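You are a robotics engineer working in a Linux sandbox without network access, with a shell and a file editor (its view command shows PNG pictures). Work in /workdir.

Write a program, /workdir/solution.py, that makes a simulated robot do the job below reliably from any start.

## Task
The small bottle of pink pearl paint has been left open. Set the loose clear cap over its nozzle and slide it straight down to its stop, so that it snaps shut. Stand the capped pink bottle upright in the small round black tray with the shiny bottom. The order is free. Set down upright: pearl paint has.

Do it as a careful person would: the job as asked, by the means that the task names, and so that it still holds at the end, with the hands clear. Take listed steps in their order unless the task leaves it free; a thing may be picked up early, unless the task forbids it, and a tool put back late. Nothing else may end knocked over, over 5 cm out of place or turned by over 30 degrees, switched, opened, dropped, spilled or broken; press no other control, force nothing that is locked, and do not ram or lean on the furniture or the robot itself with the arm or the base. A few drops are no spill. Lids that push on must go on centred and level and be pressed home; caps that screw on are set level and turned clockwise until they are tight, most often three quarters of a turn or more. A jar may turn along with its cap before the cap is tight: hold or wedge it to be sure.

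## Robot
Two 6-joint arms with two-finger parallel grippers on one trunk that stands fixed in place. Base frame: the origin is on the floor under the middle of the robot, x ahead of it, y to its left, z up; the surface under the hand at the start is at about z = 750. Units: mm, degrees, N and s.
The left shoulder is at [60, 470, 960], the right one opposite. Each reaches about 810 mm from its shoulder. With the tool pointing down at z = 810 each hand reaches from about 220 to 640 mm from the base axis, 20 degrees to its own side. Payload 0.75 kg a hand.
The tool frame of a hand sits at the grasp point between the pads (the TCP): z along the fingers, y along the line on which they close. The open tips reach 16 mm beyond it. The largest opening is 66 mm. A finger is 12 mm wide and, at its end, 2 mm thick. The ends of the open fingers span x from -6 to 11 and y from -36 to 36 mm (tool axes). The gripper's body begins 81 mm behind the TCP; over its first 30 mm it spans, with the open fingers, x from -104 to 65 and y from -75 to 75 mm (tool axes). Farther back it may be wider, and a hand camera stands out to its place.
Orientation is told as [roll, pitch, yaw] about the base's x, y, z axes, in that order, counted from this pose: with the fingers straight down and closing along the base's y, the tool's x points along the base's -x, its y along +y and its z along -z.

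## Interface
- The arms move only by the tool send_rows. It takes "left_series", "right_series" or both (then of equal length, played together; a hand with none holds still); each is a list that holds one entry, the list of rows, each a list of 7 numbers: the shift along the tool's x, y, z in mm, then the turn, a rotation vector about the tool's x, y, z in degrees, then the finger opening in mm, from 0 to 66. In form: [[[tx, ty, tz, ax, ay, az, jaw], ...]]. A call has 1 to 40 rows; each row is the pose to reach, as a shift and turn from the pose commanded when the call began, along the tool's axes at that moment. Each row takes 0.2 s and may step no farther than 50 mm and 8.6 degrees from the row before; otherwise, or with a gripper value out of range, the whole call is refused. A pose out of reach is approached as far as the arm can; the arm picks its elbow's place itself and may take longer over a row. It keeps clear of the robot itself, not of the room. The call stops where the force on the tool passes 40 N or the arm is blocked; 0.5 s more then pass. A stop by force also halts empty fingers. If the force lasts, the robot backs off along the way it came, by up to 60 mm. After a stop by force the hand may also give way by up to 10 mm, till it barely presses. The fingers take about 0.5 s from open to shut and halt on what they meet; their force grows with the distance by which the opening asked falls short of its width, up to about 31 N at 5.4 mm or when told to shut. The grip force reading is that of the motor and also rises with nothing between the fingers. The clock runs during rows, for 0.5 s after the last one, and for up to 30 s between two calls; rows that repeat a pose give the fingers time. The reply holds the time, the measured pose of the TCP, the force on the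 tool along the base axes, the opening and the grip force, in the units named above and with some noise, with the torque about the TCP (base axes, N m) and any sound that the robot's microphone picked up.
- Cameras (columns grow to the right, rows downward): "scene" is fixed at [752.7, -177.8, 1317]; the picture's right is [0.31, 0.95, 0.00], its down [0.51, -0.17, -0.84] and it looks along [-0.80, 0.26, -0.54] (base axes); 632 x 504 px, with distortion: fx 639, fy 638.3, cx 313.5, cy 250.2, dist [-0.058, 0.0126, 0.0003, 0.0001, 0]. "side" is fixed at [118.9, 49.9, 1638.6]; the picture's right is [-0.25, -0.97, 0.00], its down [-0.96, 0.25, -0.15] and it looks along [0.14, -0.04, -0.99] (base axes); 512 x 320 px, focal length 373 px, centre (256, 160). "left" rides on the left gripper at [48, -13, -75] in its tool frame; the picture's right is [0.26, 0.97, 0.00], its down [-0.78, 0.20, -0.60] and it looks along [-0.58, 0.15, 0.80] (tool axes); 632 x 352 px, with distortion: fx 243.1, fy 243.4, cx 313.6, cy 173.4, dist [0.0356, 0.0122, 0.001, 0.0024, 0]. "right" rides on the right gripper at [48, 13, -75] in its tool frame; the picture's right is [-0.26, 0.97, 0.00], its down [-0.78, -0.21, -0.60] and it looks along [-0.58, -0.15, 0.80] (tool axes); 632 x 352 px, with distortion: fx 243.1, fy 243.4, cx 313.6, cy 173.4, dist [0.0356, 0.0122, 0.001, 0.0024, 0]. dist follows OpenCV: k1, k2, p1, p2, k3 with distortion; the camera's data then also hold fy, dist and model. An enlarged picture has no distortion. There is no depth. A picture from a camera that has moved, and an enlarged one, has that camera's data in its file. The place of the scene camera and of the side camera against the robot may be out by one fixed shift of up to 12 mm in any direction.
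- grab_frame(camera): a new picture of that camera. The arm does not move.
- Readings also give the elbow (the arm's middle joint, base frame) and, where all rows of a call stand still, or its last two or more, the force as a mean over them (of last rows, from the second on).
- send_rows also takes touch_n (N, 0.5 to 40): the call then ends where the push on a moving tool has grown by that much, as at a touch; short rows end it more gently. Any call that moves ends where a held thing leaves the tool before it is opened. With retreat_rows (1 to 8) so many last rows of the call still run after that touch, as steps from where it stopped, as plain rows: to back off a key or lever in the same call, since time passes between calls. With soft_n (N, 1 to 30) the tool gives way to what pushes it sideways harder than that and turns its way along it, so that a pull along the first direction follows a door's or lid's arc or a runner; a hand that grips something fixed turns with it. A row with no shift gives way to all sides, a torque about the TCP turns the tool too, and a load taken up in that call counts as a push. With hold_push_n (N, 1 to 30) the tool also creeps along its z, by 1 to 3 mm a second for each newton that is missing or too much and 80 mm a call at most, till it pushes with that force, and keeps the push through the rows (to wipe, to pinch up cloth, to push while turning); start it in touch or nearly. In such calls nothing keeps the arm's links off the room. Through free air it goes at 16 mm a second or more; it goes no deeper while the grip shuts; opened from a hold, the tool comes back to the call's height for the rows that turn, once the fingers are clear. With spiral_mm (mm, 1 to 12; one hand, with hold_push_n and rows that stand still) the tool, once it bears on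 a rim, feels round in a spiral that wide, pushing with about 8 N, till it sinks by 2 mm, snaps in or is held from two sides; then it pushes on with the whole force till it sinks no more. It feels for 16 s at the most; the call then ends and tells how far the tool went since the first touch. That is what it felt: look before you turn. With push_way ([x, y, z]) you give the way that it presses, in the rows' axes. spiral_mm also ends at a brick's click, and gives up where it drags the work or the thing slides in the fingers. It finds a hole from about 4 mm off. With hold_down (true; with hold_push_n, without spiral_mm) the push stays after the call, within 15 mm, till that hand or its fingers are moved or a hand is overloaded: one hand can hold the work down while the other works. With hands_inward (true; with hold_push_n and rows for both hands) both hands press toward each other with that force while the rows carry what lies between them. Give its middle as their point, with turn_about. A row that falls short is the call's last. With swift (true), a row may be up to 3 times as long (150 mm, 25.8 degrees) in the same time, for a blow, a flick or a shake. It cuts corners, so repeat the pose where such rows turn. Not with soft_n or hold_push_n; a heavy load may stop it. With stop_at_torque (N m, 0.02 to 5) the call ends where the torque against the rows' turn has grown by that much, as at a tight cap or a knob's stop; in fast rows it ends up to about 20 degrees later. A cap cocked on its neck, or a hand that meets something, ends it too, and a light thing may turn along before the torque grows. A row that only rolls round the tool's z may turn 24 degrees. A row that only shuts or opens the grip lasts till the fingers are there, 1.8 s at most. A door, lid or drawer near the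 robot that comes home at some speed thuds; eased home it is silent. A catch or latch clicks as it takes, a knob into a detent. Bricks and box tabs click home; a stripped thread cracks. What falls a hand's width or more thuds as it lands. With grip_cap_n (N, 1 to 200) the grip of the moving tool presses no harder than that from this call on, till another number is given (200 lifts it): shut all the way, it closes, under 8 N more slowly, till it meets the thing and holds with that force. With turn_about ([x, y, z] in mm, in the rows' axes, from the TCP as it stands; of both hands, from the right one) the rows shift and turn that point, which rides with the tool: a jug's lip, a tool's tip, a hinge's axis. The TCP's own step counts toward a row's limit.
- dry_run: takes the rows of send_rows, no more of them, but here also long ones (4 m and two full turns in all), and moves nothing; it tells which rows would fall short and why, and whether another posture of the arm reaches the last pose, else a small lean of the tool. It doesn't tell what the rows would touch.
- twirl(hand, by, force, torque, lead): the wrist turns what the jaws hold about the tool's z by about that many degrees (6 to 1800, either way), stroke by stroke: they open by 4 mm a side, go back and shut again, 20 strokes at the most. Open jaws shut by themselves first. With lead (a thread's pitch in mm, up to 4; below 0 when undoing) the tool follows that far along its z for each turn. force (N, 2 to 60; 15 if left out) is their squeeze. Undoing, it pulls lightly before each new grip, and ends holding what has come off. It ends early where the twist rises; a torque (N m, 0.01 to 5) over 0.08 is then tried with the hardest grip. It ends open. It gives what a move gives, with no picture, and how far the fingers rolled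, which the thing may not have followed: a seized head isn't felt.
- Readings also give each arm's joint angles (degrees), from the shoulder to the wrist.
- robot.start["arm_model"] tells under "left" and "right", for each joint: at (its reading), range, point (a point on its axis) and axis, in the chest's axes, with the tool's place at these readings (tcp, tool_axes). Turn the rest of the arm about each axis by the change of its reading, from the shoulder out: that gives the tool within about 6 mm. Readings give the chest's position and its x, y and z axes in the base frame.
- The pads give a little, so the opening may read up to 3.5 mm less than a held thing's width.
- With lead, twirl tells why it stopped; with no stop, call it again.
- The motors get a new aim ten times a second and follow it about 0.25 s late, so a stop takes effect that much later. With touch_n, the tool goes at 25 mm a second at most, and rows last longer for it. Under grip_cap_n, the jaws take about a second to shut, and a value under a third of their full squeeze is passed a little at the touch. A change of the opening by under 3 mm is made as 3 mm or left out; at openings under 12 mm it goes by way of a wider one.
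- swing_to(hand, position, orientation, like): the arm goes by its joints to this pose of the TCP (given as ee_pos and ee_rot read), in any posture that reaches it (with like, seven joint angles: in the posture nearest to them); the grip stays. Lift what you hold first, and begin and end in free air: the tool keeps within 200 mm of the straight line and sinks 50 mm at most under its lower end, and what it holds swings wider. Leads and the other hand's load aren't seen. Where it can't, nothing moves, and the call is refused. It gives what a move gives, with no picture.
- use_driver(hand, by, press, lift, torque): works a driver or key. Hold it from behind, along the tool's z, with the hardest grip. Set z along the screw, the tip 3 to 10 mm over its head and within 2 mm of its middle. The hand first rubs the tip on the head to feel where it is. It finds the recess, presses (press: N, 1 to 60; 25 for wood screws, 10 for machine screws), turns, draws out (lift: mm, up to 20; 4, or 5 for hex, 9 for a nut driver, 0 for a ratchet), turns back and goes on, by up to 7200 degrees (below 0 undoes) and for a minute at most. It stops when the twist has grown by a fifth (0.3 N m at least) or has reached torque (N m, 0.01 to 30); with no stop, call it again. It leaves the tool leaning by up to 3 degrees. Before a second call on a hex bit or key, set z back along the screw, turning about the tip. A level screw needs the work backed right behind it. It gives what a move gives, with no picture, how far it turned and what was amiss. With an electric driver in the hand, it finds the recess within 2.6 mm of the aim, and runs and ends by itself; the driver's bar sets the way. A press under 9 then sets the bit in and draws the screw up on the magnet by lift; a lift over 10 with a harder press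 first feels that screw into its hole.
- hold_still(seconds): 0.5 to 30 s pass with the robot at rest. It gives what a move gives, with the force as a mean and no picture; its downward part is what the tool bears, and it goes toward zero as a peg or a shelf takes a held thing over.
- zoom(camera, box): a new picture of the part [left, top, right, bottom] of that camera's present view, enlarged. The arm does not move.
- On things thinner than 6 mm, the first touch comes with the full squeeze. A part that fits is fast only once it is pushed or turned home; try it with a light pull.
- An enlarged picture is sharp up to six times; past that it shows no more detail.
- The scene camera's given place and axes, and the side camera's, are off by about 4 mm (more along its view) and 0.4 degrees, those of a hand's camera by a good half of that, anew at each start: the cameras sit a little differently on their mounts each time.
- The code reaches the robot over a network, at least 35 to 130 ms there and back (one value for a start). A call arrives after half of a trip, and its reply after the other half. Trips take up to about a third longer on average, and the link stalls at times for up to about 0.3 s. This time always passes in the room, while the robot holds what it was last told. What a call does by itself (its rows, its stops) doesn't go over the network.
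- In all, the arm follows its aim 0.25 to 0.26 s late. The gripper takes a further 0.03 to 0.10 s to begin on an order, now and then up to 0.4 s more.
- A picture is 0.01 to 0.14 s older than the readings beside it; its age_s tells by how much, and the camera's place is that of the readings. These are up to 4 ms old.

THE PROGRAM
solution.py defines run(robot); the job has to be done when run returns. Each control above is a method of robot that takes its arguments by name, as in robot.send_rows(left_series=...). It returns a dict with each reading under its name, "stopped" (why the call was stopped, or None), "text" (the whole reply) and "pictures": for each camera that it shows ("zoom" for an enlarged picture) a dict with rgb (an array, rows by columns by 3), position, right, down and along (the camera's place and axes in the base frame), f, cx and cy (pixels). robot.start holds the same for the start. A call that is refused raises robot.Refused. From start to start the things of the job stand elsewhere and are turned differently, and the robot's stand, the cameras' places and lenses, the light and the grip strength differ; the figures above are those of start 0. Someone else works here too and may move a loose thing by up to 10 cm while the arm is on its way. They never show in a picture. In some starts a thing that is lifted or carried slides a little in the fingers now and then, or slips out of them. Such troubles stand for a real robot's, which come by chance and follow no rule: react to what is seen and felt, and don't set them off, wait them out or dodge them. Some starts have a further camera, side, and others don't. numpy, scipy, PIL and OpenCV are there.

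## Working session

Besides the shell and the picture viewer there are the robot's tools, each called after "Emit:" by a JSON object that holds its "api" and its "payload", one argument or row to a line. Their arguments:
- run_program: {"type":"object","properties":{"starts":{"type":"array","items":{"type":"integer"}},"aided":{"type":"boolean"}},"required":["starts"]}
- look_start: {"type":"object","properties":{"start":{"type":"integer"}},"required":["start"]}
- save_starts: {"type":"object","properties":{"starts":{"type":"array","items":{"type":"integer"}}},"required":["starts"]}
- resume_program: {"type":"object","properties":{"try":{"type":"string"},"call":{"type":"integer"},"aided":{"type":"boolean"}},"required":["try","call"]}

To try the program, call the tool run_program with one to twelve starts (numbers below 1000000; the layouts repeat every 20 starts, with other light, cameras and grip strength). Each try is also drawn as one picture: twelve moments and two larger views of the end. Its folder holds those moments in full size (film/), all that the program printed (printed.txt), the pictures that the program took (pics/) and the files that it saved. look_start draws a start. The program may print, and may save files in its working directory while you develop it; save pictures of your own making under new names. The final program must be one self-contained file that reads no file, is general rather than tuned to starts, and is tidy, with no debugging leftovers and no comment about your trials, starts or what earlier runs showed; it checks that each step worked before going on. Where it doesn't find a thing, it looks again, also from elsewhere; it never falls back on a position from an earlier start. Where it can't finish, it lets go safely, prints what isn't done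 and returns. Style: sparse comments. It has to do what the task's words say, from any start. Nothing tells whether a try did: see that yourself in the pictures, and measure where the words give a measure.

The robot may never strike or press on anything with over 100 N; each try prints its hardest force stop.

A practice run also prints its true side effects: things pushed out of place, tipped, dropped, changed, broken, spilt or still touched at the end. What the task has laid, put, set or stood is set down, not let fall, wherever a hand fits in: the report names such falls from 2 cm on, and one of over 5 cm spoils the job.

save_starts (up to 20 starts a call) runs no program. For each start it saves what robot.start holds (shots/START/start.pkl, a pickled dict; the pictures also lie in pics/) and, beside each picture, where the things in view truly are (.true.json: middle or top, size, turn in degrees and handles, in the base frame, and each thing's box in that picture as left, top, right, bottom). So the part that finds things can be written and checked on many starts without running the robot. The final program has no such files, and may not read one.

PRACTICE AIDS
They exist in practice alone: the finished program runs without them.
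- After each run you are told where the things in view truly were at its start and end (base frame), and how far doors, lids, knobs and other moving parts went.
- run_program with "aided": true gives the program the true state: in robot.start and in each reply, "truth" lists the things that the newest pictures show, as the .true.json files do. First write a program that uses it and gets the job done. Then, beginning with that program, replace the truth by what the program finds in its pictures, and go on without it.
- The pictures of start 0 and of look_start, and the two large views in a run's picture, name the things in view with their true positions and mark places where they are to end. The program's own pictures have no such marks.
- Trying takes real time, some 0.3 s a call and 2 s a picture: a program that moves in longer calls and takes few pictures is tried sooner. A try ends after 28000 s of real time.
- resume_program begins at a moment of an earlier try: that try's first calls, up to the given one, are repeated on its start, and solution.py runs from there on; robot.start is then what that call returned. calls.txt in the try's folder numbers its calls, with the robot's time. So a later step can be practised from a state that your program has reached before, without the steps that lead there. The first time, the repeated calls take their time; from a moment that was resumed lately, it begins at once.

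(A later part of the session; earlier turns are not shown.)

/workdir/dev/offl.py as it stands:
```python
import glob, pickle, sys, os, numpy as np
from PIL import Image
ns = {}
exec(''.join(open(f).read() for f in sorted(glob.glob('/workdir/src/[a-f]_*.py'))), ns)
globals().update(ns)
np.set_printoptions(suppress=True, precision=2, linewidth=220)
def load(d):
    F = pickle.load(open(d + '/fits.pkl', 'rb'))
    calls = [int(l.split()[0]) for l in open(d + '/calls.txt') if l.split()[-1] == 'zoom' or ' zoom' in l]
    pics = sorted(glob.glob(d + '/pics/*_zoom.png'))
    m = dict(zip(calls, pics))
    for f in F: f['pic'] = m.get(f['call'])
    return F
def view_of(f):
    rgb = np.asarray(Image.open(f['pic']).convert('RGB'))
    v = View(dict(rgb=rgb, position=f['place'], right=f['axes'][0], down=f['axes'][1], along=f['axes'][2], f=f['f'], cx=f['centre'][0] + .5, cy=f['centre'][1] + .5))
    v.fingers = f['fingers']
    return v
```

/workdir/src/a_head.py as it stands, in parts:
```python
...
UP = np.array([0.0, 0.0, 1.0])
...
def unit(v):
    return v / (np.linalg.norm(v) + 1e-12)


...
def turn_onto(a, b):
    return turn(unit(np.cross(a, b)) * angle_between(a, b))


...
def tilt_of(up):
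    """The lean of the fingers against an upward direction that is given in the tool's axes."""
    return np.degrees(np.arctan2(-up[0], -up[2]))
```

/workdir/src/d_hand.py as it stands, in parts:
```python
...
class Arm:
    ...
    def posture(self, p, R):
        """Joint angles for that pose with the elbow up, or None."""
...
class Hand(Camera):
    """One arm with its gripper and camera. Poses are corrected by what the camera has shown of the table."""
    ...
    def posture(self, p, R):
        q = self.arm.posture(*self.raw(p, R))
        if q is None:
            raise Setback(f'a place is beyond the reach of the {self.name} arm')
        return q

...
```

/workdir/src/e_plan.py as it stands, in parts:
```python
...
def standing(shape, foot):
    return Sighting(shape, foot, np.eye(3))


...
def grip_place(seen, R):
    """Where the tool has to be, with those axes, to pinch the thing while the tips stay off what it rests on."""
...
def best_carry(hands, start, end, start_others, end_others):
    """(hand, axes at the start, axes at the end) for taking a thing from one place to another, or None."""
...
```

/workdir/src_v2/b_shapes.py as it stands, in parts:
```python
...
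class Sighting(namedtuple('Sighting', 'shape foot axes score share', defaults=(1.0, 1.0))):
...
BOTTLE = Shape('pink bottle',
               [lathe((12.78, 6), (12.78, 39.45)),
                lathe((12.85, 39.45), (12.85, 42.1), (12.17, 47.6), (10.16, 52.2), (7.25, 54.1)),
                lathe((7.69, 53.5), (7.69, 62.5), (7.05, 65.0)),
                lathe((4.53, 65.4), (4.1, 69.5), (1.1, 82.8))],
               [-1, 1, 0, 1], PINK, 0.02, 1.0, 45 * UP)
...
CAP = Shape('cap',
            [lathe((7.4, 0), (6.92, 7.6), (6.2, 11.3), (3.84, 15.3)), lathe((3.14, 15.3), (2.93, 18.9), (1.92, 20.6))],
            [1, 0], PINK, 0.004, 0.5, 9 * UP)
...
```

Emit:
{"api": "run_program", "payload": {
  "starts": [90,91,92,93,94,95],
  "aided": true
}}

```text
start 90: the program ran to its end; ended at 451 s after 304 calls; force stops 0; side effects: none; picture: runs/023_start90/film.png
truly, at the start (base frame, mm): pearl paint bottle middle [375.0, -5.0, 791.0], turned -109.0 degrees; paint tray top [392.0, 192.0, 752.0], turned -18.0 degrees; pearl paint cap middle [420.0, -70.0, 760.0], turned -90.0 degrees; paint tray middle [392.0, 192.0, 756.0], turned -18.0 degrees; pearl paint cap middle [460.0, 300.0, 826.0], turned -90.0 degrees; chiffon rosette middle [517.0, -170.0, 755.0]; chiffon rosette middle [508.0, -231.0, 755.0]; pearl paint bottle middle [460.0, 300.0, 791.0], turned -90.0 degrees; old card front middle [605.0, -315.0, 750.0], turned -94.0 degrees; paper pad middle [564.0, 346.0, 752.0], turned -109.0 degrees; left trim rosette middle [661.0, 149.0, 760.0]; sealed kraft envelope middle [659.0, -11.0, 750.0], turned -92.0 degrees; sunflower card middle [658.0, 1.0, 751.0], turned -92.0 degrees; coloured pencil middle [678.0, -221.0, 753.0], turned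 -168.0 degrees; glitter glue cap middle [725.0, -205.0, 826.0], turned -102.0 degrees
truly, at the end (base frame, mm): pearl paint bottle middle [394.0, 191.0, 793.0], turned -97.0 degrees; paint tray top [392.0, 192.0, 752.0], turned -18.0 degrees; pearl paint cap middle [460.0, 300.0, 826.0], turned -90.0 degrees; pearl paint cap middle [394.0, 191.0, 827.0], turned -85.0 degrees; pearl paint bottle middle [460.0, 300.0, 791.0], turned -90.0 degrees; paint tray middle [392.0, 192.0, 756.0], turned -18.0 degrees; chiffon ribbon middle [512.0, -498.0, 750.0], its own corners [[484.0, -386.0, 750.0], [484.0, -608.0, 751.0], [534.0, -610.0, 750.0], [534.0, -388.0, 750.0]], 100% lying open; chiffon rosette middle [508.0, -231.0, 755.0]; paper pad middle [564.0, 346.0, 752.0], turned -109.0 degrees; chiffon rosette middle [517.0, -170.0, 755.0]; card kit pack middle [612.0, 371.0, 756.0], turned -109.0 degrees; punch lever middle [618.0, 525.0, 806.0], turned to -0.0 degrees (shut 0.0, open 20.0); old card front middle [605.0, -315.0, 750.0], turned -94.0 degrees; punch ram middle [615.0, 525.0, 786.0], slid to -0.0 (shut 0.0, open 16.0); circle punch middle [585.0, 505.0, 775.0], turned -90.0 degrees; card strip middle [555.0, 615.0, 750.0], turned -86.0 degrees
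truly, parts that move: punch lever turns from 0 (shut) to 20 (open) degrees: -0 at the start, -0 to -0 on the way, -0 at the end; punch ram slides from 0 (shut) to 16 (open) mm: -0 at the start, -0 to -0 on the way, -0 at the end; front flap turns from 0 (shut) to 175 (open) degrees: -0 at the start, -0 to -0 on the way, -0 at the end
HOOK drop_cap
Setback: the cap has slipped out.
HOOK tip_bottle
Setback: the pink bottle has slipped out.
The pink bottle stands capped in the tray.

start 91: the program ran to its end; ended at 376 s after 263 calls; force stops 0; side effects: none; picture: runs/023_start91/film.png
truly, at the start (base frame, mm): pearl paint bottle middle [407.0, -114.0, 791.0], turned 27.0 degrees; paint tray top [325.0, 58.0, 752.0], turned 176.0 degrees; pearl paint cap middle [420.0, -170.0, 760.0], turned -90.0 degrees; chiffon rosette middle [516.0, -270.0, 755.0]; paint tray middle [325.0, 58.0, 756.0], turned 176.0 degrees; chiffon rosette middle [508.0, -331.0, 755.0]; pearl paint cap middle [460.0, 200.0, 826.0], turned -90.0 degrees; pearl paint bottle middle [460.0, 200.0, 791.0], turned -90.0 degrees; glitter glue cap middle [725.0, -305.0, 826.0], turned -102.0 degrees; old card front middle [605.0, -415.0, 750.0], turned -94.0 degrees; coloured pencil middle [678.0, -321.0, 753.0], turned -168.0 degrees; sealed kraft envelope middle [659.0, -111.0, 750.0], turned -92.0 degrees; sunflower card middle [658.0, -99.0, 751.0], turned -92.0 degrees; glitter glue bottle middle [725.0, -305.0, 791.0], turned -102.0 degrees; glitter glue cap middle [788.0, -325.0, 826.0], turned -102.0 degrees; paper pad middle [564.0, 246.0, 752.0], turned -110.0 degrees
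truly, at the end (base frame, mm): pearl paint bottle middle [326.0, 59.0, 793.0], turned 74.0 degrees; paint tray top [325.0, 58.0, 752.0], turned 176.0 degrees; pearl paint cap middle [460.0, 200.0, 826.0], turned -90.0 degrees; chiffon rosette middle [508.0, -331.0, 755.0]; pearl paint bottle middle [460.0, 200.0, 791.0], turned -90.0 degrees; chiffon rosette middle [516.0, -270.0, 755.0]; pearl paint cap middle [326.0, 59.0, 827.0], turned 121.0 degrees; punch lever middle [618.0, 425.0, 806.0], turned to -0.0 degrees (shut 0.0, open 20.0); card strip middle [555.0, 515.0, 750.0], turned -86.0 degrees; punch ram middle [615.0, 425.0, 786.0], slid to -0.0 (shut 0.0, open 16.0); paper pad middle [564.0, 246.0, 752.0], turned -110.0 degrees; circle punch middle [585.0, 405.0, 775.0], turned -90.0 degrees; chiffon ribbon middle [512.0, -598.0, 750.0], its own corners [[484.0, -486.0, 750.0], [484.0, -708.0, 751.0], [534.0, -711.0, 750.0], [534.0, -488.0, 750.0]], 100% lying open; old card front middle [605.0, -415.0, 750.0], turned -94.0 degrees; paint tray middle [325.0, 58.0, 756.0], turned 176.0 degrees; card kit pack middle [612.0, 271.0, 756.0], turned -110.0 degrees
truly, parts that move: punch lever turns from 0 (shut) to 20 (open) degrees: -0 at the start, -0 to -0 on the way, -0 at the end; punch ram slides from 0 (shut) to 16 (open) mm: -0 at the start, -0 to -0 on the way, -0 at the end; front flap turns from 0 (shut) to 175 (open) degrees: -0 at the start, -0 to -0 on the way, -0 at the end
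HOOK drop_cap
Setback: the cap has slipped out.
Setback: the fingers missed the cap.
HOOK tip_bottle
Setback: the pink bottle has slipped out.
The pink bottle stands capped in the tray.

start 92: the program ran to its end; ended at 254 s after 177 calls; force stops 0; side effects: none; picture: runs/023_start92/film.png
truly, at the start (base frame, mm): pearl paint bottle middle [372.0, 33.0, 791.0], turned -158.0 degrees; paint tray top [328.0, 129.0, 752.0], turned -179.0 degrees; pearl paint cap middle [470.0, -120.0, 760.0], turned -90.0 degrees; paint tray middle [328.0, 129.0, 756.0], turned -179.0 degrees; pearl paint cap middle [510.0, 250.0, 826.0], turned -90.0 degrees; pearl paint bottle middle [510.0, 250.0, 791.0], turned -90.0 degrees; chiffon rosette middle [566.0, -220.0, 755.0]; chiffon rosette middle [558.0, -281.0, 755.0]
truly, at the end (base frame, mm): pearl paint bottle middle [329.0, 130.0, 793.0], turned -149.0 degrees; paint tray top [328.0, 129.0, 752.0], turned -179.0 degrees; pearl paint cap middle [510.0, 250.0, 826.0], turned -90.0 degrees; pearl paint cap middle [329.0, 130.0, 827.0], turned 5.0 degrees; pearl paint bottle middle [510.0, 250.0, 791.0], turned -90.0 degrees; paint tray middle [328.0, 129.0, 756.0], turned -179.0 degrees; chiffon rosette middle [558.0, -281.0, 755.0]; chiffon rosette middle [566.0, -220.0, 755.0]; chiffon ribbon middle [562.0, -548.0, 750.0], its own corners [[534.0, -436.0, 750.0], [534.0, -658.0, 751.0], [584.0, -661.0, 750.0], [584.0, -438.0, 750.0]], 100% lying open; paper pad middle [614.0, 296.0, 752.0], turned -110.0 degrees; punch lever middle [668.0, 475.0, 806.0], turned to -0.0 degrees (shut 0.0, open 20.0); punch ram middle [665.0, 475.0, 786.0], slid to -0.0 (shut 0.0, open 16.0); card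 strip middle [605.0, 565.0, 750.0], turned -86.0 degrees; old card front middle [655.0, -365.0, 750.0], turned -94.0 degrees; card kit pack middle [662.0, 321.0, 756.0], turned -110.0 degrees; circle punch middle [635.0, 455.0, 775.0], turned -90.0 degrees
truly, parts that move: punch lever turns from 0 (shut) to 20 (open) degrees: -0 at the start, -0 to -0 on the way, -0 at the end; punch ram slides from 0 (shut) to 16 (open) mm: -0 at the start, -0 to -0 on the way, -0 at the end; front flap turns from 0 (shut) to 175 (open) degrees: -0 at the start, -0 to -0 on the way, -0 at the end
HOOK drop_cap
Setback: the cap has slipped out.
HOOK tip_bottle
Setback: the pink bottle has slipped out.
The pink bottle stands capped in the tray.

start 93: the program ran to its end; ended at 292 s after 203 calls; force stops 0; side effects: none; picture: runs/023_start93/film.png
truly, at the start (base frame, mm): pearl paint bottle middle [265.0, 7.0, 791.0], turned 105.0 degrees; paint tray top [317.0, 139.0, 752.0], turned 75.0 degrees; pearl paint cap middle [360.0, 300.0, 826.0], turned -90.0 degrees; paint tray middle [317.0, 139.0, 756.0], turned 75.0 degrees; pearl paint bottle middle [360.0, 300.0, 791.0], turned -90.0 degrees; pearl paint cap middle [320.0, -70.0, 760.0], turned -90.0 degrees; chiffon rosette middle [416.0, -170.0, 755.0]; left trim rosette middle [561.0, 149.0, 760.0]; middle trim rosette middle [571.0, 113.0, 761.0]; chiffon rosette middle [408.0, -231.0, 755.0]; paper pad middle [464.0, 346.0, 752.0], turned -110.0 degrees; right trim rosette middle [583.0, 75.0, 762.0]; sunflower card middle [558.0, 1.0, 751.0], turned -92.0 degrees; sealed kraft envelope middle [559.0, -11.0, 750.0], turned -92.0 degrees; front flap middle [622.0, 134.0, 760.0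], turned to -0.0 degrees (shut 0.0, open 175.0); card kit pack middle [512.0, 371.0, 756.0], turned -110.0 degrees
truly, at the end (base frame, mm): pearl paint bottle middle [316.0, 139.0, 793.0], turned 116.0 degrees; paint tray top [317.0, 139.0, 752.0], turned 75.0 degrees; pearl paint cap middle [360.0, 300.0, 826.0], turned -90.0 degrees; pearl paint bottle middle [360.0, 300.0, 791.0], turned -90.0 degrees; pearl paint cap middle [316.0, 139.0, 827.0], turned 174.0 degrees; paper pad middle [464.0, 346.0, 752.0], turned -110.0 degrees; chiffon ribbon middle [412.0, -498.0, 750.0], its own corners [[384.0, -386.0, 750.0], [384.0, -608.0, 751.0], [434.0, -611.0, 750.0], [434.0, -388.0, 750.0]], 100% lying open; chiffon rosette middle [408.0, -231.0, 755.0]; card kit pack middle [512.0, 371.0, 756.0], turned -110.0 degrees; punch lever middle [518.0, 525.0, 806.0], turned to -0.0 degrees (shut 0.0, open 20.0); old card front middle [505.0, -315.0, 750.0], turned -94.0 degrees; punch ram middle [515.0, 525.0, 786.0], slid to -0.0 (shut 0.0, open 16.0); paint tray middle [317.0, 139.0, 756.0], turned 75.0 degrees; chiffon rosette middle [416.0, -170.0, 755.0]; circle punch middle [485.0, 505.0, 775.0], turned -90.0 degrees; crumpled paper scrap middle [469.0, -600.0, 761.0]
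truly, parts that move: front flap turns from 0 (shut) to 175 (open) degrees: -0 at the start, -0 to -0 on the way, -0 at the end; punch lever turns from 0 (shut) to 20 (open) degrees: -0 at the start, -0 to -0 on the way, -0 at the end; punch ram slides from 0 (shut) to 16 (open) mm: -0 at the start, -0 to -0 on the way, -0 at the end
HOOK drop_cap
Setback: the cap has slipped out.
HOOK tip_bottle
Setback: the pink bottle has slipped out.
The pink bottle stands capped in the tray.

start 94: the program ran to its end; ended at 247 s after 176 calls; force stops 0; side effects: none; picture: runs/023_start94/film.png
truly, at the start (base frame, mm): pearl paint bottle middle [260.0, -41.0, 791.0], turned -37.0 degrees; paint tray top [273.0, 85.0, 752.0], turned 63.0 degrees; chiffon rosette middle [466.0, -170.0, 755.0]; pearl paint cap middle [370.0, -70.0, 760.0], turned -90.0 degrees; chiffon rosette middle [458.0, -231.0, 755.0]; pearl paint cap middle [410.0, 300.0, 826.0], turned -90.0 degrees; paint tray middle [273.0, 85.0, 756.0], turned 63.0 degrees; old card front middle [555.0, -315.0, 750.0], turned -94.0 degrees; glitter glue cap middle [675.0, -205.0, 826.0], turned -102.0 degrees; pearl paint bottle middle [410.0, 300.0, 791.0], turned -90.0 degrees; coloured pencil middle [628.0, -221.0, 753.0], turned -168.0 degrees; glitter glue bottle middle [675.0, -205.0, 791.0], turned -102.0 degrees; sealed kraft envelope middle [609.0, -11.0, 750.0], turned -92.0 degrees; sunflower card middle [608.0, 1.0, 751.0], turned -92.0 degrees; glitter glue cap middle [738.0, -225.0, 826.0], turned -102.0 degrees; right trim rosette middle [633.0, 75.0, 762.0]
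truly, at the end (base frame, mm): pearl paint bottle middle [273.0, 86.0, 793.0], turned -48.0 degrees; paint tray top [273.0, 85.0, 752.0], turned 63.0 degrees; pearl paint cap middle [410.0, 300.0, 826.0], turned -90.0 degrees; pearl paint bottle middle [410.0, 300.0, 791.0], turned -90.0 degrees; chiffon ribbon middle [462.0, -498.0, 750.0], its own corners [[434.0, -386.0, 750.0], [434.0, -608.0, 751.0], [484.0, -611.0, 750.0], [484.0, -388.0, 750.0]], 100% lying open; chiffon rosette middle [458.0, -231.0, 755.0]; paper pad middle [514.0, 346.0, 752.0], turned -110.0 degrees; pearl paint cap middle [273.0, 86.0, 827.0], turned -86.0 degrees; card kit pack middle [562.0, 371.0, 756.0], turned -110.0 degrees; chiffon rosette middle [466.0, -170.0, 755.0]; old card front middle [555.0, -315.0, 750.0], turned -94.0 degrees; punch lever middle [568.0, 525.0, 806.0], turned to -0.0 degrees (shut 0.0, open 20.0); punch ram middle [565.0, 525.0, 786.0], slid to -0.0 (shut 0.0, open 16.0); paint tray middle [273.0, 85.0, 756.0], turned 63.0 degrees; circle punch middle [535.0, 505.0, 775.0], turned -90.0 degrees; card strip middle [505.0, 615.0, 750.0], turned -86.0 degrees
truly, parts that move: punch lever turns from 0 (shut) to 20 (open) degrees: -0 at the start, -0 to -0 on the way, -0 at the end; punch ram slides from 0 (shut) to 16 (open) mm: -0 at the start, -0 to -0 on the way, -0 at the end
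HOOK drop_cap
Setback: a place is beyond the reach of the right arm.
HOOK tip_bottle
Setback: the pink bottle has slipped out.
The pink bottle stands capped in the tray.

start 95: the program ran to its end; ended at 275 s after 165 calls; force stops 0; side effects: none; picture: runs/023_start95/film.png
truly, at the start (base frame, mm): pearl paint bottle middle [380.0, -35.0, 791.0], turned 88.0 degrees; paint tray top [324.0, 185.0, 752.0], turned -9.0 degrees; pearl paint cap middle [420.0, -70.0, 760.0], turned -90.0 degrees; paint tray middle [324.0, 185.0, 756.0], turned -9.0 degrees; chiffon rosette middle [517.0, -170.0, 755.0]; pearl paint cap middle [460.0, 300.0, 826.0], turned -90.0 degrees; chiffon rosette middle [508.0, -231.0, 755.0]; pearl paint bottle middle [460.0, 300.0, 791.0], turned -90.0 degrees
truly, at the end (base frame, mm): pearl paint bottle middle [380.0, -35.0, 791.0], turned 88.0 degrees; paint tray top [324.0, 185.0, 752.0], turned -9.0 degrees; pearl paint cap middle [403.0, -177.0, 755.0], turned -121.0 degrees; chiffon rosette middle [508.0, -231.0, 755.0]; chiffon rosette middle [517.0, -170.0, 755.0]; old card front middle [605.0, -315.0, 750.0], turned -94.0 degrees; pearl paint cap middle [460.0, 300.0, 826.0], turned -90.0 degrees; coloured pencil middle [678.0, -221.0, 753.0], turned -168.0 degrees; pearl paint bottle middle [460.0, 300.0, 791.0], turned -90.0 degrees; glitter glue bottle middle [725.0, -205.0, 791.0], turned -102.0 degrees; paint tray middle [324.0, 185.0, 756.0], turned -9.0 degrees; sealed kraft envelope middle [659.0, -11.0, 750.0], turned -92.0 degrees; sunflower card middle [658.0, 1.0, 751.0], turned -92.0 degrees; chiffon ribbon middle [512.0, -498.0, 750.0], its own corners [[484.0, -386.0, 750.0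], [484.0, -608.0, 751.0], [534.0, -610.0, 750.0], [534.0, -388.0, 750.0]], 100% lying open; card blank middle [670.0, -435.0, 750.0], turned -87.0 degrees; paper pad middle [564.0, 346.0, 752.0], turned -109.0 degrees
truly, parts that move: punch lever turns from 0 (shut) to 20 (open) degrees: -0 at the start, -0 to -0 on the way, -0 at the end
HOOK drop_cap
Setback: the cap has slipped out.
Setback: the fingers missed the cap.
Setback: a place is beyond the reach of the right arm.
Setback: a place is beyond the reach of the right arm.
Setback: a place is beyond the reach of the right arm.
Setback: a place is beyond the reach of the right arm.
Setback: a place is beyond the reach of the right arm.
Setback: a place is beyond the reach of the right arm.
Setback: a place is beyond the reach of the right arm.
Setback: a place is beyond the reach of the right arm.
Setback: a place is beyond the reach of the right arm.
Not done: the cap is not snapped onto the pink bottle; the pink bottle is not standing in the tray.
```

```bash
cd /workdir && grep -vE "weigh_up|load [0-9]" runs/023_start95/log.txt | sed -n '/HOOK/,$p' | cut -c1-150 | head -120
```

```text
  43.4 37 ## HOOK drop_cap
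  44.8 38 go r [418.9 -68.2 808.5] err [-0.5  0.1 -2.4] F [ 3.2  2.5 -7.1] jaw 12.2  
  47.5 39 go r [415.  -77.4 813.5] err [-0.3  0.7  2.6] F [10.  15.3 -6.8] jaw 12.2  
  51.6 42 go r [413.9 -78.1 839.3] err [-0.3 -0.7  0.9] F [ 0.3 -0.1 -8.8] jaw 28.2  
  53.2 43 !! cap_bottle Setback the cap has slipped out
  53.2 43 >> recover cap [ 458. -125.  755.] bottle [380. -35. 791.] tray [324. 185. 756.]
  53.2 43 >> free_hands cap [ 458. -125.  755.] bottle [380. -35. 791.] tray [324. 185. 756.]
  53.2 43 >> let_go cap [ 458. -125.  755.] bottle [380. -35. 791.] tray [324. 185. 756.]
  58.1 46 go r [391.8 -79.9 879.1] err [-0.7  0.5  1.5] F [ 8.9 12.8 -5.8] jaw 30.0  
  59.5 47 go r [391.  -80.  888.3] err [-0.8 -0.1  0.3] F [ -0.5   0.  -10.4] jaw 30.0  
  59.5 47 >> look_at cap [ 458. -125.  755.] bottle [380. -35. 791.] tray [324. 185. 756.]
  64.9 48 go r [378.5 -36.1 887.2] err [-0.8  0.1 -0.8] F [-14.2 -18.1  -3. ] jaw 30.0  
  64.9 50   fit 18 pink bottle identify 0.77 1.00 foot [380.9 -35.4 751.3] axis [ 0.1  0.4 57.3]
  64.9 50   fit 19 pink bottle identify 0.23 1.00 foot [353.1 -73.4 752.7] axis [39.2 41.8  1.3]
  64.9 51   pinkness 44 0.43
  64.9 51   pinkness 74 0.34
  64.9 51 >> survey cap [ 458. -125.  755.] bottle [380. -35. 791.] tray [324. 185. 756.]
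  69.0 52 go r [ 255.7 -140.5 1003.7] err [ 0.7 -0.5  3.7] F [ 9.  13.7  1. ] jaw 30.0  
  70.6 55   fit 20 cap identify 0.42 1.00 foot [ 450.3 -116.   764.2] axis [ 3.4 -6.  56.9]
  70.6 55   fit 21 cap identify 0.74 1.00 foot [ 459.4 -121.4  754.2] axis [ 8.4 56.4 -5.5]
  70.6 55 >> cap_bottle cap [ 458. -125.  755.] bottle [380. -35. 791.] tray [324. 185. 756.]
  70.6 55 >> rearrange cap [ 458. -125.  755.] bottle [380. -35. 791.] tray [324. 185. 756.]
  70.6 55 >> restand cap [ 458. -125.  755.] bottle [380. -35. 791.] tray [324. 185. 756.]
  70.6 55 >> pick cap [ 458. -125.  755.] bottle [380. -35. 791.] tray [324. 185. 756.]
  81.2 56 go r [ 458.7 -121.6  889.5] err [-0.8 -0.7  1.5] F [-12.2 -10.1  -0.9] jaw 66.0  
  81.2 58   fit 22 pink bottle identify 0.76 1.00 foot [374.2 -42.3 750.1] axis [ 0.1  0.5 57.3]
  81.2 58   fit 23 pink bottle identify 0.21 0.92 foot [372.1  14.9 756.1] axis [-14.5 -55.3   4.5]
  81.2 60   fit 24 cap identify 0.62 1.00 foot [ 456.3 -129.8  741.3] axis [-3.4 -9.7 56.4]
  81.2 60   fit 25 cap identify 0.86 1.00 foot [ 455.9 -136.1  753. ] axis [ 7.9 56.6 -3.5]
  84.8 62 go r [ 456.1 -136.1  887.3] err [ 0.1 -0.4 -0.7] F [18.2 14.3 -1. ] jaw 32.0  
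  87.4 63 go r [ 455.  -136.5  805. ] err [-1.  -0.8 -0.4] F [3.7 3.4 6. ] jaw 32.0  
  87.4 64   fit 26 cap track 0.87 1.00 foot [ 454.9 -135.7  754.5] axis [ 7.8 56.6 -3.6]
  89.2 65 go r [ 455.2 -131.9  765.2] err [-0.4 -1.3  0.1] F [-11.2 -10.4   7.8] jaw 32.0  
  90.6 66 go r [ 455.5 -131.4  765.2] err [-0.1 -0.8  0.1] F [13.3  9.   1.9] jaw 32.0  
  90.6 67   fit 27 cap track 0.90 1.00 foot [ 455.5 -136.   754.6] axis [ 7.9 56.7 -2.5]
  92.2 68 >> carry cap [ 455. -124.  756.] bottle [380. -35. 791.] tray [324. 185. 756.]
  95.8 69 go r [ 454.2 -129.9  870.6] err [-0.7  0.8 -1.9] F [ 0.1 -0.6 -7.9] jaw 12.4  
  95.8 70   fit 28 cap kept 0.88 0.90 foot [ 453.1 -134.2  863.5] axis [  7.1  55.5 -12.2]
 100.3 71 go r [ 418.8 -121.4  869.4] err [-0.4  1.7 -0.5] F [12.  13.5 -3.8] jaw 12.4  
 100.3 72   fit 29 cap kept 0.89 0.91 foot [ 426.1 -121.5  863.4] axis [-51.2  -9.9 -23.7]
 104.9 73 go r [ 384.6 -117.1  872.1] err [-0.   0.3  2.2] F [ 9.7 14.1 -3.9] jaw 12.4  
 104.9 74   fit 30 cap kept 0.90 0.87 foot [ 385.7 -111.2  864.7] axis [ 29.2 -49.3  -0.9]
 104.9 74 >> set_down cap [ 390. -123.  863.] bottle [380. -35. 791.] tray [324. 185. 756.]
 108.2 75 go r [ 385.1 -117.2  779.1] err [0.8 0.8 0.2] F [-6.6 -8.9  5.1] jaw 12.4  
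 109.6 76 go r [ 384.4 -118.5  769.6] err [ 0.1 -0.5 -0.3] F [ 0. -1.  5.] jaw 12.4  
 113.7 79 >> let_go cap [ 390. -123.  760.] bottle [380. -35. 791.] tray [324. 185. 756.]
 118.5 82 go r [ 369.8 -112.   810.9] err [-0.3  1.6  0.6] F [ 8.2 11.  -8.4] jaw 32.4  
 120.5 83 go r [ 369.9 -111.2  889.2] err [0.1 0.8 1.2] F [-1.1  0.2 -9.2] jaw 32.4  
 120.5 84   fit 31 cap identify 0.49 1.00 foot [ 401.7 -114.3  746.6] axis [-3.2 11.2 56.1]
 120.5 84   fit 32 cap identify 0.89 1.00 foot [ 398.8 -107.1  754.8] axis [  6.8 -56.8  -2.5]
 120.5 84 >> cap_bottle cap [ 398. -121.  755.] bottle [380. -35. 791.] tray [324. 185. 756.]
 120.5 84 >> rearrange cap [ 398. -121.  755.] bottle [380. -35. 791.] tray [324. 185. 756.]
 120.5 84 >> restand cap [ 398. -121.  755.] bottle [380. -35. 791.] tray [324. 185. 756.]
 120.5 84 >> pick cap [ 398. -121.  755.] bottle [380. -35. 791.] tray [324. 185. 756.]
 129.5 85 go r [ 402.8 -146.3  889.9] err [-0.7  0.1  1.9] F [14.4  9.9 -4.3] jaw 32.4  
 129.5 87   fit 33 pink bottle identify 0.70 0.43 foot [372.9 -36.2 748.9] axis [-1.  -0.3 57.3]
 129.5 87   fit 34 pink bottle identify 0.26 0.91 foot [352.9  10.8 763.2] axis [ 28.4 -49.7  -2.6]
 129.5 88   fit 35 cap identify 0.60 1.00 foot [ 395.4 -116.9  744.9] axis [ 3.2 12.3 55.9]
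 129.5 88   fit 36 cap identify 0.87 1.00 foot [ 394.9 -109.2  751.1] axis [  8.  -56.7  -2.4]
 132.9 90 go r [ 399.8 -148.3  887.6] err [-0.7  0.  -0.4] F [2.  2.7 3.8] jaw 32.4  
 135.7 91 go r [ 400.2 -149.2  795.8] err [-0.3 -0.9 -0. ] F [ 1.6 -1.2  4.5] jaw 32.4  
 135.7 92   fit 37 cap track 0.88 1.00 foot [ 392.6 -109.9  753.9] axis [  8.1 -56.5  -4.6]
 137.5 93 go r [ 395.4 -126.1  763.2] err [0.4 0.6 0.4] F [-9.3 -7.3  6.1] jaw 32.4  
 137.5 94   fit 38 cap track 0.78 1.00 foot [ 393.6 -110.   754.1] axis [  8.  -56.5  -4.6]
 139.2 95 >> carry cap [ 398. -121.  755.] bottle [380. -35. 791.] tray [324. 185. 756.]
 142.8 96 go r [ 396.  -125.6  872.5] err [0.1 0.2 1. ] F [ 0.1 -0.5 -8.8] jaw 12.8  
 142.8 97   fit 39 cap kept 0.55 0.96 foot [ 393.4 -109.8  863.3] axis [ 11.2 -56.   -4.8]
 148.5 98 go r [ 385.8 -153.5  878.4] err [-0.5  0.5  0.5] F [-0.1  4.1  7.6] jaw 12.8  
 148.5 99   fit 44 cap kept 0.62 0.94 foot [ 389.2 -149.6  863. ] axis [11.5 13.8 54.4]
 148.5 99 >> set_down cap [ 394. -151.  872.] bottle [380. -35. 791.] tray [324. 185. 756.]
 156.7 100 go r [ 388.3 -154.3  785.2] err [ 1.1 -0.5  3.1] F [5.3 1.4 6.5] jaw 12.8  
 164.3 101 go r [ 387.6 -152.3  775.9] err [0.4 1.5 2.8] F [1.5 5.  7.2] jaw 12.6  
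 172.2 102 go r [ 387.4 -150.9  776. ] err [0.2 2.9 2.9] F [4.2 2.2 7.3] jaw 12.6  
 179.8 103 go r [ 385.5 -150.7  776.5] err [-1.7  3.1  3.4] F [1.7 5.4 6.2] jaw 12.6  
 180.9 104 go r [ 386.8 -149.4  776. ] err [-0.4  4.4  2.9] F [-0.2 -0.1 -6.8] jaw 12.6  
 181.9 105 go r [ 387.7 -149.   777. ] err [0.5 4.8 3.9] F [-0.8  1.1 -6.6] jaw 12.6  
 183.6 107 >> let_go cap [ 394. -149.  769.] bottle [380. -35. 791.] tray [324. 185. 756.]
 189.4 110 go r [ 416.  -108.4  856.3] err [24.3 30.3 11.7] F [-3.1 -5.4 -6.9] jaw 32.8  
 190.7 111 go r [447.2 -74.4 884.7] err [31.2 34.  -3.3] F [-4.5 -6.7  1.7] jaw 32.8  
 190.7 113   fit 49 cap identify 0.37 1.00 foot [653.1 109.  752.9] axis [ 8.2 -1.3 56.7]
 190.7 113   fit 50 cap identify 0.45 1.00 foot [670.7 125.  738.6] axis [-51.   25.7   4.5]
 190.7 114   fit 51 cap identify 0.41 1.00 foot [ 527.  -182.2  735.6] axis [-2.6 -0.1 57.2]
 190.7 114   fit 52 cap identify 0.47 1.00 foot [ 520.3 -176.8  758. ] axis [32.1 47.4  1. ]
 190.7 115   fit 53 cap identify 0.23 1.00 foot [415.6 -74.7 755.7] axis [-1.8 -3.3 57.2]
 190.7 115   fit 54 cap identify 0.27 1.00 foot [404.5 -62.8 764.3] axis [ 27.5 -50.2   1.9]
 190.7 117   fit 55 cap identify 0.34 1.00 foot [ 408.7 -175.6  753.7] axis [ 2.6 -6.6 56.9]
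 190.7 117   fit 56 cap identify 0.78 1.00 foot [ 412.4 -177.4  756.1] axis [-52.7  22.   -4.4]
 190.7 117 >> cap_bottle cap [ 403. -177.  755.] bottle [380. -35. 791.] tray [324. 185. 756.]
 190.7 117 >> rearrange cap [ 403. -177.  755.] bottle [380. -35. 791.] tray [324. 185. 756.]
 190.7 117 >> restand cap [ 403. -177.  755.] bottle [380. -35. 791.] tray [324. 185. 756.]
 190.7 117 >> pick cap [ 403. -177.  755.] bottle [380. -35. 791.] tray [324. 185. 756.]
 195.8 118 go r [447.1 -74.  884.8] err [72.5 87.5 -3.2] F [-2.5 -3.4  2.9] jaw 32.8  
 195.8 120   fit 57 pink bottle identify 0.81 0.78 foot [376.  -38.8 752.5] axis [ 1.  -0.1 57.3]
 195.8 120   fit 58 pink bottle identify 0.32 0.89 foot [356.6 -73.1 777.6] axis [25.8 51.1  2.5]
 195.8 123   fit 59 cap identify 0.11 1.00 foot [641.  108.5 761.1] axis [-5.4 -3.8 56.9]
 195.8 123   fit 60 cap identify 0.39 1.00 foot [660.5 117.7 754.5] axis [-47.3  32.3  -0.3]
 195.8 124   fit 61 cap identify 0.32 1.00 foot [ 454.5 -128.   756.6] axis [ 4.   2.5 57.1]
 195.8 124   fit 62 cap identify 0.27 1.00 foot [ 467.8 -120.3  764.3] axis [-53.4 -20.7   1.9]
 195.8 125   fit 63 cap identify 0.25 1.00 foot [508.5 -92.1 742. ] axis [ 6.4 -4.4 56.8]
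 195.8 125   fit 64 cap identify 0.33 1.00 foot [501.7 -84.2 761.2] axis [-15.6 -55.   -3.3]
 195.8 127   fit 65 cap identify 0.34 1.00 foot [ 415.  -172.4  762.5] axis [ 4.8 -6.7 56.7]
 195.8 127   fit 66 cap identify 0.77 1.00 foot [ 412.1 -177.5  755.7] axis [-52.7  22.2  -4.1]
 205.8 129 go r [446.7 -74.1 885.4] err [72.4 87.5 -2.6] F [-15.4 -20.4  -0.7] jaw 32.8  
 212.4 130 go r [446.4 -74.3 885.7] err [72.1 87.3 -2.3] F [-15.4 -20.6  -1.4] jaw 32.8  
 219.0 131 go r [446.3 -74.3 885.8] err [72.  87.3 -2.2] F [-16.9 -21.4  -1.5] jaw 32.8  
 225.6 132 go r [446.3 -74.4 886.6] err [72.  87.2 -1.4] F [-5.1 -5.7  2.1] jaw 32.8  
 232.2 133 go r [445.8 -74.2 886.4] err [71.5 87.4 -1.6] F [-15.6 -21.3  -2. ] jaw 32.8  
 237.7 134 go r [493.8 -99.1 841.9] err [119.5  62.5  42.8] F [-7.  -7.8  2.1] jaw 32.8  
 241.7 135 go r [ 417.7 -200.9  841.8] err [ 43.4 -39.3  42.7] F [11.9 10.1 -3.8] jaw 32.8  
 254.7 137 go r [ 426.4 -213.3  825.5] err [ 52.1 -51.7  26.4] F [11.3 10.2 -5. ] jaw 32.8  
 255.5 138 go r [ 426.  -212.8  825.4] err [ 51.7 -51.2  26.3] F [11.3  9.6 -4.6] jaw 32.8  
 256.3 139 go r [ 425.6 -211.8  825.5] err [ 51.3 -50.2  26.4] F [ 7.5  4.8 -5.3] jaw 32.8  
 256.3 140   fit 67 cap track 0.71 1.00 foot [ 411.1 -181.4  754.8] axis [-54.2  17.9  -5.4]
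 257.2 141 go r [ 425.4 -211.   825.9] err [ 30.8 -35.   62.6] F [ 6.6  4.3 -4.8] jaw 32.8  
 258.0 142 go r [ 425.  -210.1  826.3] err [ 30.4 -34.1  63. ] F [ 3.3  1.1 -4.4] jaw 32.8  
 258.8 143 go r [ 425.2 -209.1  827.1] err [ 30.6 -33.1  63.8] F [ 5.5  4.1 -3.2] jaw 32.8  
 259.6 144 go r [ 424.3 -207.7  827.5] err [ 29.7 -31.7  64.2] F [-0.9 -1.6 -4. ] jaw 32.8  
 260.4 145 go r [ 424.1 -207.6  827.8] err [ 29.5 -31.6  64.5] F [ 0.1 -1.4 -2.6] jaw 32.8  
 260.4 146   fit 68 cap track 0.70 1.00 foot [ 411.4 -181.3  755.1] axis [-54.1  17.9  -5.9]
 261.2 147 go r [ 424.3 -206.4  828.4] err [ 29.3 -30.5  64.8] F [ 3.3  1.3 -1.5] jaw 32.8  
```

```bash
cd /workdir && sed -n 95,125p runs/023_start95/calls.txt; python3 - <<'EOF'
import sys; sys.path.insert(0,'/workdir/dev')
from offl import *
class Rb: start=pickle.load(open('/workdir/shots/15/start.pkl','rb'))
hands=[Hand(Rb,'right'),Hand(Rb,'left')]
print(hands[0].arm.limits, hands[0].arm.wrist, hands[0].arm.zero)
b=standing(BOTTLE,np.array([380.,-35,750]))
s=Sighting(CAP,np.array([398.8,-107.1,754.8]),turn_onto(UP,unit(np.array([6.8,-56.8,-2.5]))))
pl=best_carry(hands,s,standing(CAP,np.array([390.,-150,750])),[b],[b])
h,R0,R1=pl
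print(h.name,tilt_of(R0[2]),tilt_of(R1[2]),R1[:,2], h.arm.posture(grip_place(s,R0),R0),h.arm.posture(grip_place(standing(CAP,np.array([390.,-150,750])),R1),R1))
EOF
```

```text
95 139.2 s send_rows
96 142.8 s send_rows
97 142.8 s zoom
98 148.5 s send_rows
99 148.5 s zoom
100 156.7 s send_rows
101 164.3 s send_rows
102 172.2 s send_rows
103 179.8 s send_rows
104 180.9 s send_rows
105 181.9 s send_rows
106 182.7 s send_rows
107 183.6 s send_rows
108 185.5 s send_rows
109 187.1 s send_rows
110 189.4 s send_rows
111 190.7 s send_rows
112 190.8 s zoom
113 190.9 s zoom
114 191.2 s zoom
115 191.5 s zoom
116 191.7 s zoom
117 191.8 s zoom
118 195.8 s send_rows
119 195.8 s zoom
120 195.9 s zoom
121 196.2 s zoom
122 196.2 s zoom
123 196.4 s zoom
124 196.7 s zoom
125 196.9 s zoom
[[-175.  175.]
 [-104.   70.]
 [   2.  178.]
 [-175.  175.]
 [-105.  126.]
 [-175.  175.]] [  -0.09    0.02 -199.81] [43.95 20.61 76.52 -0.08 83.56 43.96]
right -32.502349042748705 42.0 [ 0.48  0.47 -0.74] [ 34.1   37.95 101.37  52.84  36.87  74.84] [ 44.13  28.89 127.4   -0.   -18.25  -0.05]
```

View /workdir/runs/023_start95/film.png

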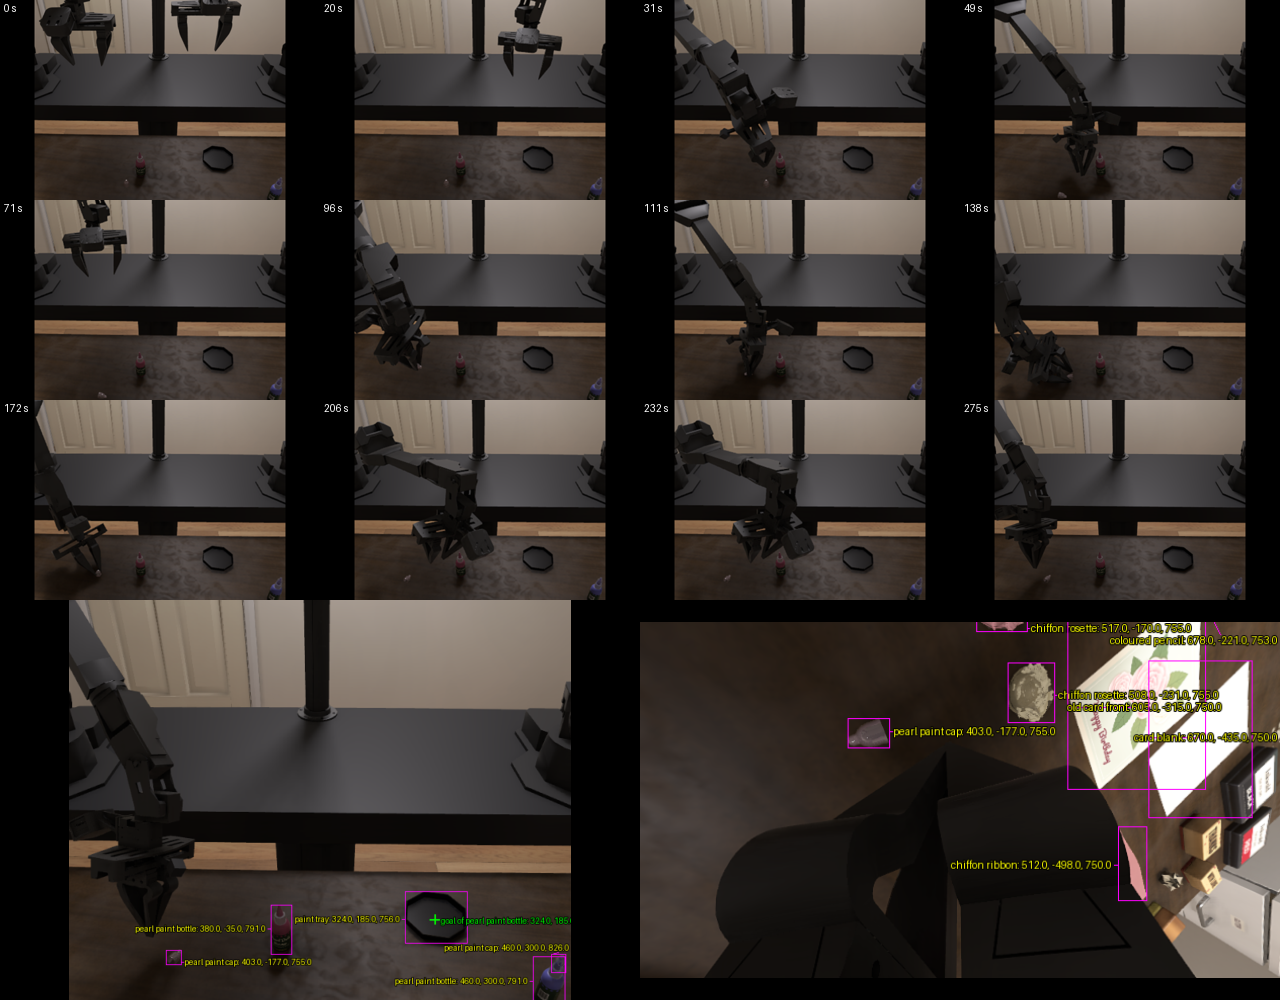

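```bash
cd /workdir && grep -vE "weigh_up|load [0-9]" runs/023_start91/log.txt | sed -n '/HOOK/,/missed/p' | cut -c1-150 | tail -32; for s in 90 91 92 93 94; do echo == $s; grep -E ">> (restand|cap_bottle|deliver|press)|!! (advance|cap_b|deliv)" runs/023_start$s/log.txt | cut -c1-120; done
```

```text
 336.5 231   fit 87 pink bottle identify 0.67 1.00 foot [ 416.4 -104.2  749.3] axis [-0.2  0.  57.3]
 336.5 231   fit 88 pink bottle identify 0.20 1.00 foot [ 406.7 -148.4  749.7] axis [26.1 50.9  3.8]
 339.9 233 go r [ 404.  -116.4  886.1] err [ 0.3  0.4 -1.9] F [13.7 16.1 -1.5] jaw 43.9  
 341.9 234 go r [ 410.7 -109.6  830.1] err [-0.1 -0.2  0.6] F [-12.5 -12.1   3.2] jaw 43.9  
 341.9 235   fit 89 pink bottle track 0.56 1.00 foot [ 415.7 -104.4  749.5] axis [ 0.2  0.  57.3]
 343.8 236 go r [ 416.8 -105.   787.8] err [ 0.7 -0.7 -0.4] F [-12.4 -12.9   3.9] jaw 43.9  
 345.2 237 go r [ 416.8 -103.9  788.4] err [0.7 0.4 0.2] F [-8.3 -9.6  1.5] jaw 43.9  
 345.2 238   fit 90 pink bottle track 0.50 1.00 foot [ 416.  -104.5  749.5] axis [ 0.1 -0.  57.3]
 346.9 239 >> carry cap [ 415. -102.  826.] bottle [ 415. -102.  792.] tray [325.  58. 756.]
 348.5 240 go r [ 416.  -103.5  816.8] err [-0.6 -0.4 -2.5] F [-1.2 -0.8 -8.8] jaw 23.9  
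 348.5 241   fit 91 pink bottle kept 0.79 0.89 foot [ 415.6 -104.5  777.9] axis [ 0.1  0.4 57.3]
 350.8 242 go r [384.7 -49.3 816.4] err [-1.3 -0.3 -1.1] F [-12.1 -16.8   0.6] jaw 23.9  
 350.8 243   fit 92 pink bottle kept 0.80 0.90 foot [384.1 -49.8 777.7] axis [ 0.1 -0.  57.3]
 353.1 244 go r [354.1   5.8 816.9] err [-1.4  0.5 -0.7] F [-12.1 -19.4   1.1] jaw 23.9  
 353.1 245   fit 93 pink bottle kept 0.82 0.89 foot [353.7   5.  778. ] axis [-0.1  0.  57.3]
 355.5 246 go r [325.3  59.5 817.4] err [-1.  -0.7 -1.5] F [-12.8 -26.7   1.2] jaw 23.9  
 355.5 247   fit 94 pink bottle kept 0.83 0.89 foot [324.9  58.3 778.6] axis [-0.   0.1 57.3]
 355.5 248   fit 95 tray identify 0.76 0.50 foot [327.6  56.5 746.4] axis [ 0.3  0.  57.3]
 355.5 248 >> set_down cap [323.  61. 856.] bottle [323.  60. 821.] tray [325.  58. 756.]
 357.3 249 go r [327.2  56.7 802.7] err [-0.8 -0.9 -2.1] F [2.  6.  5.6] jaw 23.9  
 358.6 250 go r [328.6  58.1 795.5] err [ 0.6  0.5 -0.3] F [ -8.7 -19.6   3.6] jaw 23.9  
 364.2 254 >> let_go cap [326.  59. 827.] bottle [326.  59. 793.] tray [325.  58. 756.]
 369.1 257 go r [323.7  50.1 826. ] err [-0.5 -0.9 -4.5] F [12.4 24.6 -5.6] jaw 43.9  
 370.9 258 go r [324.   50.5 885.6] err [ 0.3  0.4 -2.4] F [-1.2 -2.3 -8.5] jaw 43.9  
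 370.9 259   fit 96 pink bottle identify 0.70 1.00 foot [328.9  57.9 751.7] axis [-0.6 -0.2 57.3]
 370.9 259   fit 97 pink bottle identify 0.27 1.00 foot [328.6  41.2 774.1] axis [-4.1 56.4 -9.1]
 370.9 259 >> inspect cap [326.  59. 827.] bottle [326.  59. 793.] tray [325.  58. 756.]
 370.9 260   pinkness 44 0.50
 370.9 260   pinkness 74 0.18
 370.9 261   fit 98 tray identify 0.76 0.75 foot [326.7  57.  745.8] axis [ 0.2 -0.1 57.3]
 370.9 261 >> free_hands cap [326.  59. 827.] bottle [326.  59. 793.] tray [325.  58. 756.]
 373.3 262 go r [323.6  50.4 928.5] err [-0.4 -0.1 -1.5] F [-1.3 -2.4 -9.3] jaw 43.9  
== 90
  22.6 21 >> cap_bottle cap [420. -70. 760.] bottle [375.  -5. 791.] tray [392. 192. 756.]
  63.0 49 !! cap_bottle Setback the cap has slipped out
  91.8 65 >> cap_bottle cap [371. -57. 755.] bottle [375.  -5. 791.] tray [392. 192. 756.]
  91.8 65 >> restand cap [371. -57. 755.] bottle [375.  -5. 791.] tray [392. 192. 756.]
 144.3 100 >> cap_bottle cap [362. -93. 755.] bottle [375.  -5. 791.] tray [392. 192. 756.]
 144.3 100 >> restand cap [362. -93. 755.] bottle [375.  -5. 791.] tray [392. 192. 756.]
 190.1 124 >> cap_bottle cap [362. -97. 755.] bottle [375.  -5. 791.] tray [392. 192. 756.]
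 190.1 124 >> restand cap [362. -97. 755.] bottle [375.  -5. 791.] tray [392. 192. 756.]
 251.6 166 >> restand cap [368. -87. 760.] bottle [375.  -5. 791.] tray [392. 192. 756.]
 264.0 170 >> cap_bottle cap [368. -87. 760.] bottle [375.  -5. 791.] tray [392. 192. 756.]
 307.0 204 >> press cap [375.  -5. 830.] bottle [375.  -5. 791.] tray [392. 192. 756.]
 391.6 259 >> deliver cap [376. -11. 826.] bottle [376. -11. 791.] tray [392. 192. 756.]
== 91
  20.5 20 >> cap_bottle cap [ 420. -170.  760.] bottle [ 407. -114.  791.] tray [325.  58. 756.]
  50.4 41 !! cap_bottle Setback the cap has slipped out
  70.0 53 >> cap_bottle cap [ 467. -157.  755.] bottle [ 407. -114.  791.] tray [325.  58. 756.]
  70.0 53 >> restand cap [ 467. -157.  755.] bottle [ 407. -114.  791.] tray [325.  58. 756.]
 134.2 91 >> cap_bottle cap [ 330. -145.  755.] bottle [ 407. -114.  791.] tray [325.  58. 756.]
 134.2 91 >> restand cap [ 330. -145.  755.] bottle [ 407. -114.  791.] tray [325.  58. 756.]
 160.6 108 !! cap_bottle Setback the fingers missed the cap
 167.8 112 >> cap_bottle cap [ 329. -161.  755.] bottle [ 407. -114.  791.] tray [325.  58. 756.]
 167.8 112 >> restand cap [ 329. -161.  755.] bottle [ 407. -114.  791.] tray [325.  58. 756.]
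 171.9 117 !! cap_bottle Replan 
 171.9 117 >> cap_bottle cap [ 329. -161.  755.] bottle [ 407. -114.  791.] tray [325.  58. 756.]
 171.9 117 >> restand cap [ 329. -161.  755.] bottle [ 407. -114.  791.] tray [325.  58. 756.]
 234.9 154 >> cap_bottle cap [ 295. -146.  760.] bottle [ 407. -114.  791.] tray [325.  58. 756.]
 269.7 183 >> press cap [ 406. -115.  830.] bottle [ 407. -114.  791.] tray [325.  58. 756.]
 331.2 228 >> deliver cap [ 415. -103.  826.] bottle [ 415. -103.  791.] tray [325.  58. 756.]
== 92
  20.5 20 >> cap_bottle cap [ 470. -120.  760.] bottle [372.  33. 791.] tray [328. 129. 756.]
  50.0 39 !! cap_bottle Setback the cap has slipped out
  79.6 55 >> cap_bottle cap [ 477. -130.  760.] bottle [372.  33. 791.] tray [328. 129. 756.]
 127.5 92 >> press cap [372.  32. 827.] bottle [371.  32. 791.] tray [328. 129. 756.]
 207.9 144 >> deliver cap [361.  21. 826.] bottle [361.  21. 791.] tray [328. 129. 756.]
== 93
  20.0 20 >> cap_bottle cap [320. -70. 760.] bottle [265.   7. 791.] tray [317. 139. 756.]
  54.0 43 !! cap_bottle Setback the cap has slipped out
  83.8 59 >> cap_bottle cap [350. -62. 755.] bottle [265.   7. 791.] tray [317. 139. 756.]
  83.8 59 >> restand cap [350. -62. 755.] bottle [265.   7. 791.] tray [317. 139. 756.]
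 138.3 90 >> cap_bottle cap [365. -54. 760.] bottle [265.   7. 791.] tray [317. 139. 756.]
 177.4 119 >> press cap [265.   7. 830.] bottle [264.   6. 791.] tray [317. 139. 756.]
 240.1 165 >> deliver cap [284.   7. 826.] bottle [284.   7. 791.] tray [317. 139. 756.]
== 94
  23.8 21 >> cap_bottle cap [370. -70. 760.] bottle [260. -41. 791.] tray [273.  85. 756.]
  48.1 35 !! cap_bottle Setback a place is beyond the reach of the right arm
  76.9 54 >> cap_bottle cap [359. -59. 760.] bottle [260. -41. 791.] tray [273.  85. 756.]
 112.2 82 >> press cap [260. -41. 830.] bottle [260. -41. 791.] tray [273.  85. 756.]
 185.0 132 >> deliver cap [279. -35. 826.] bottle [279. -35. 791.] tray [273.  85. 756.]
```

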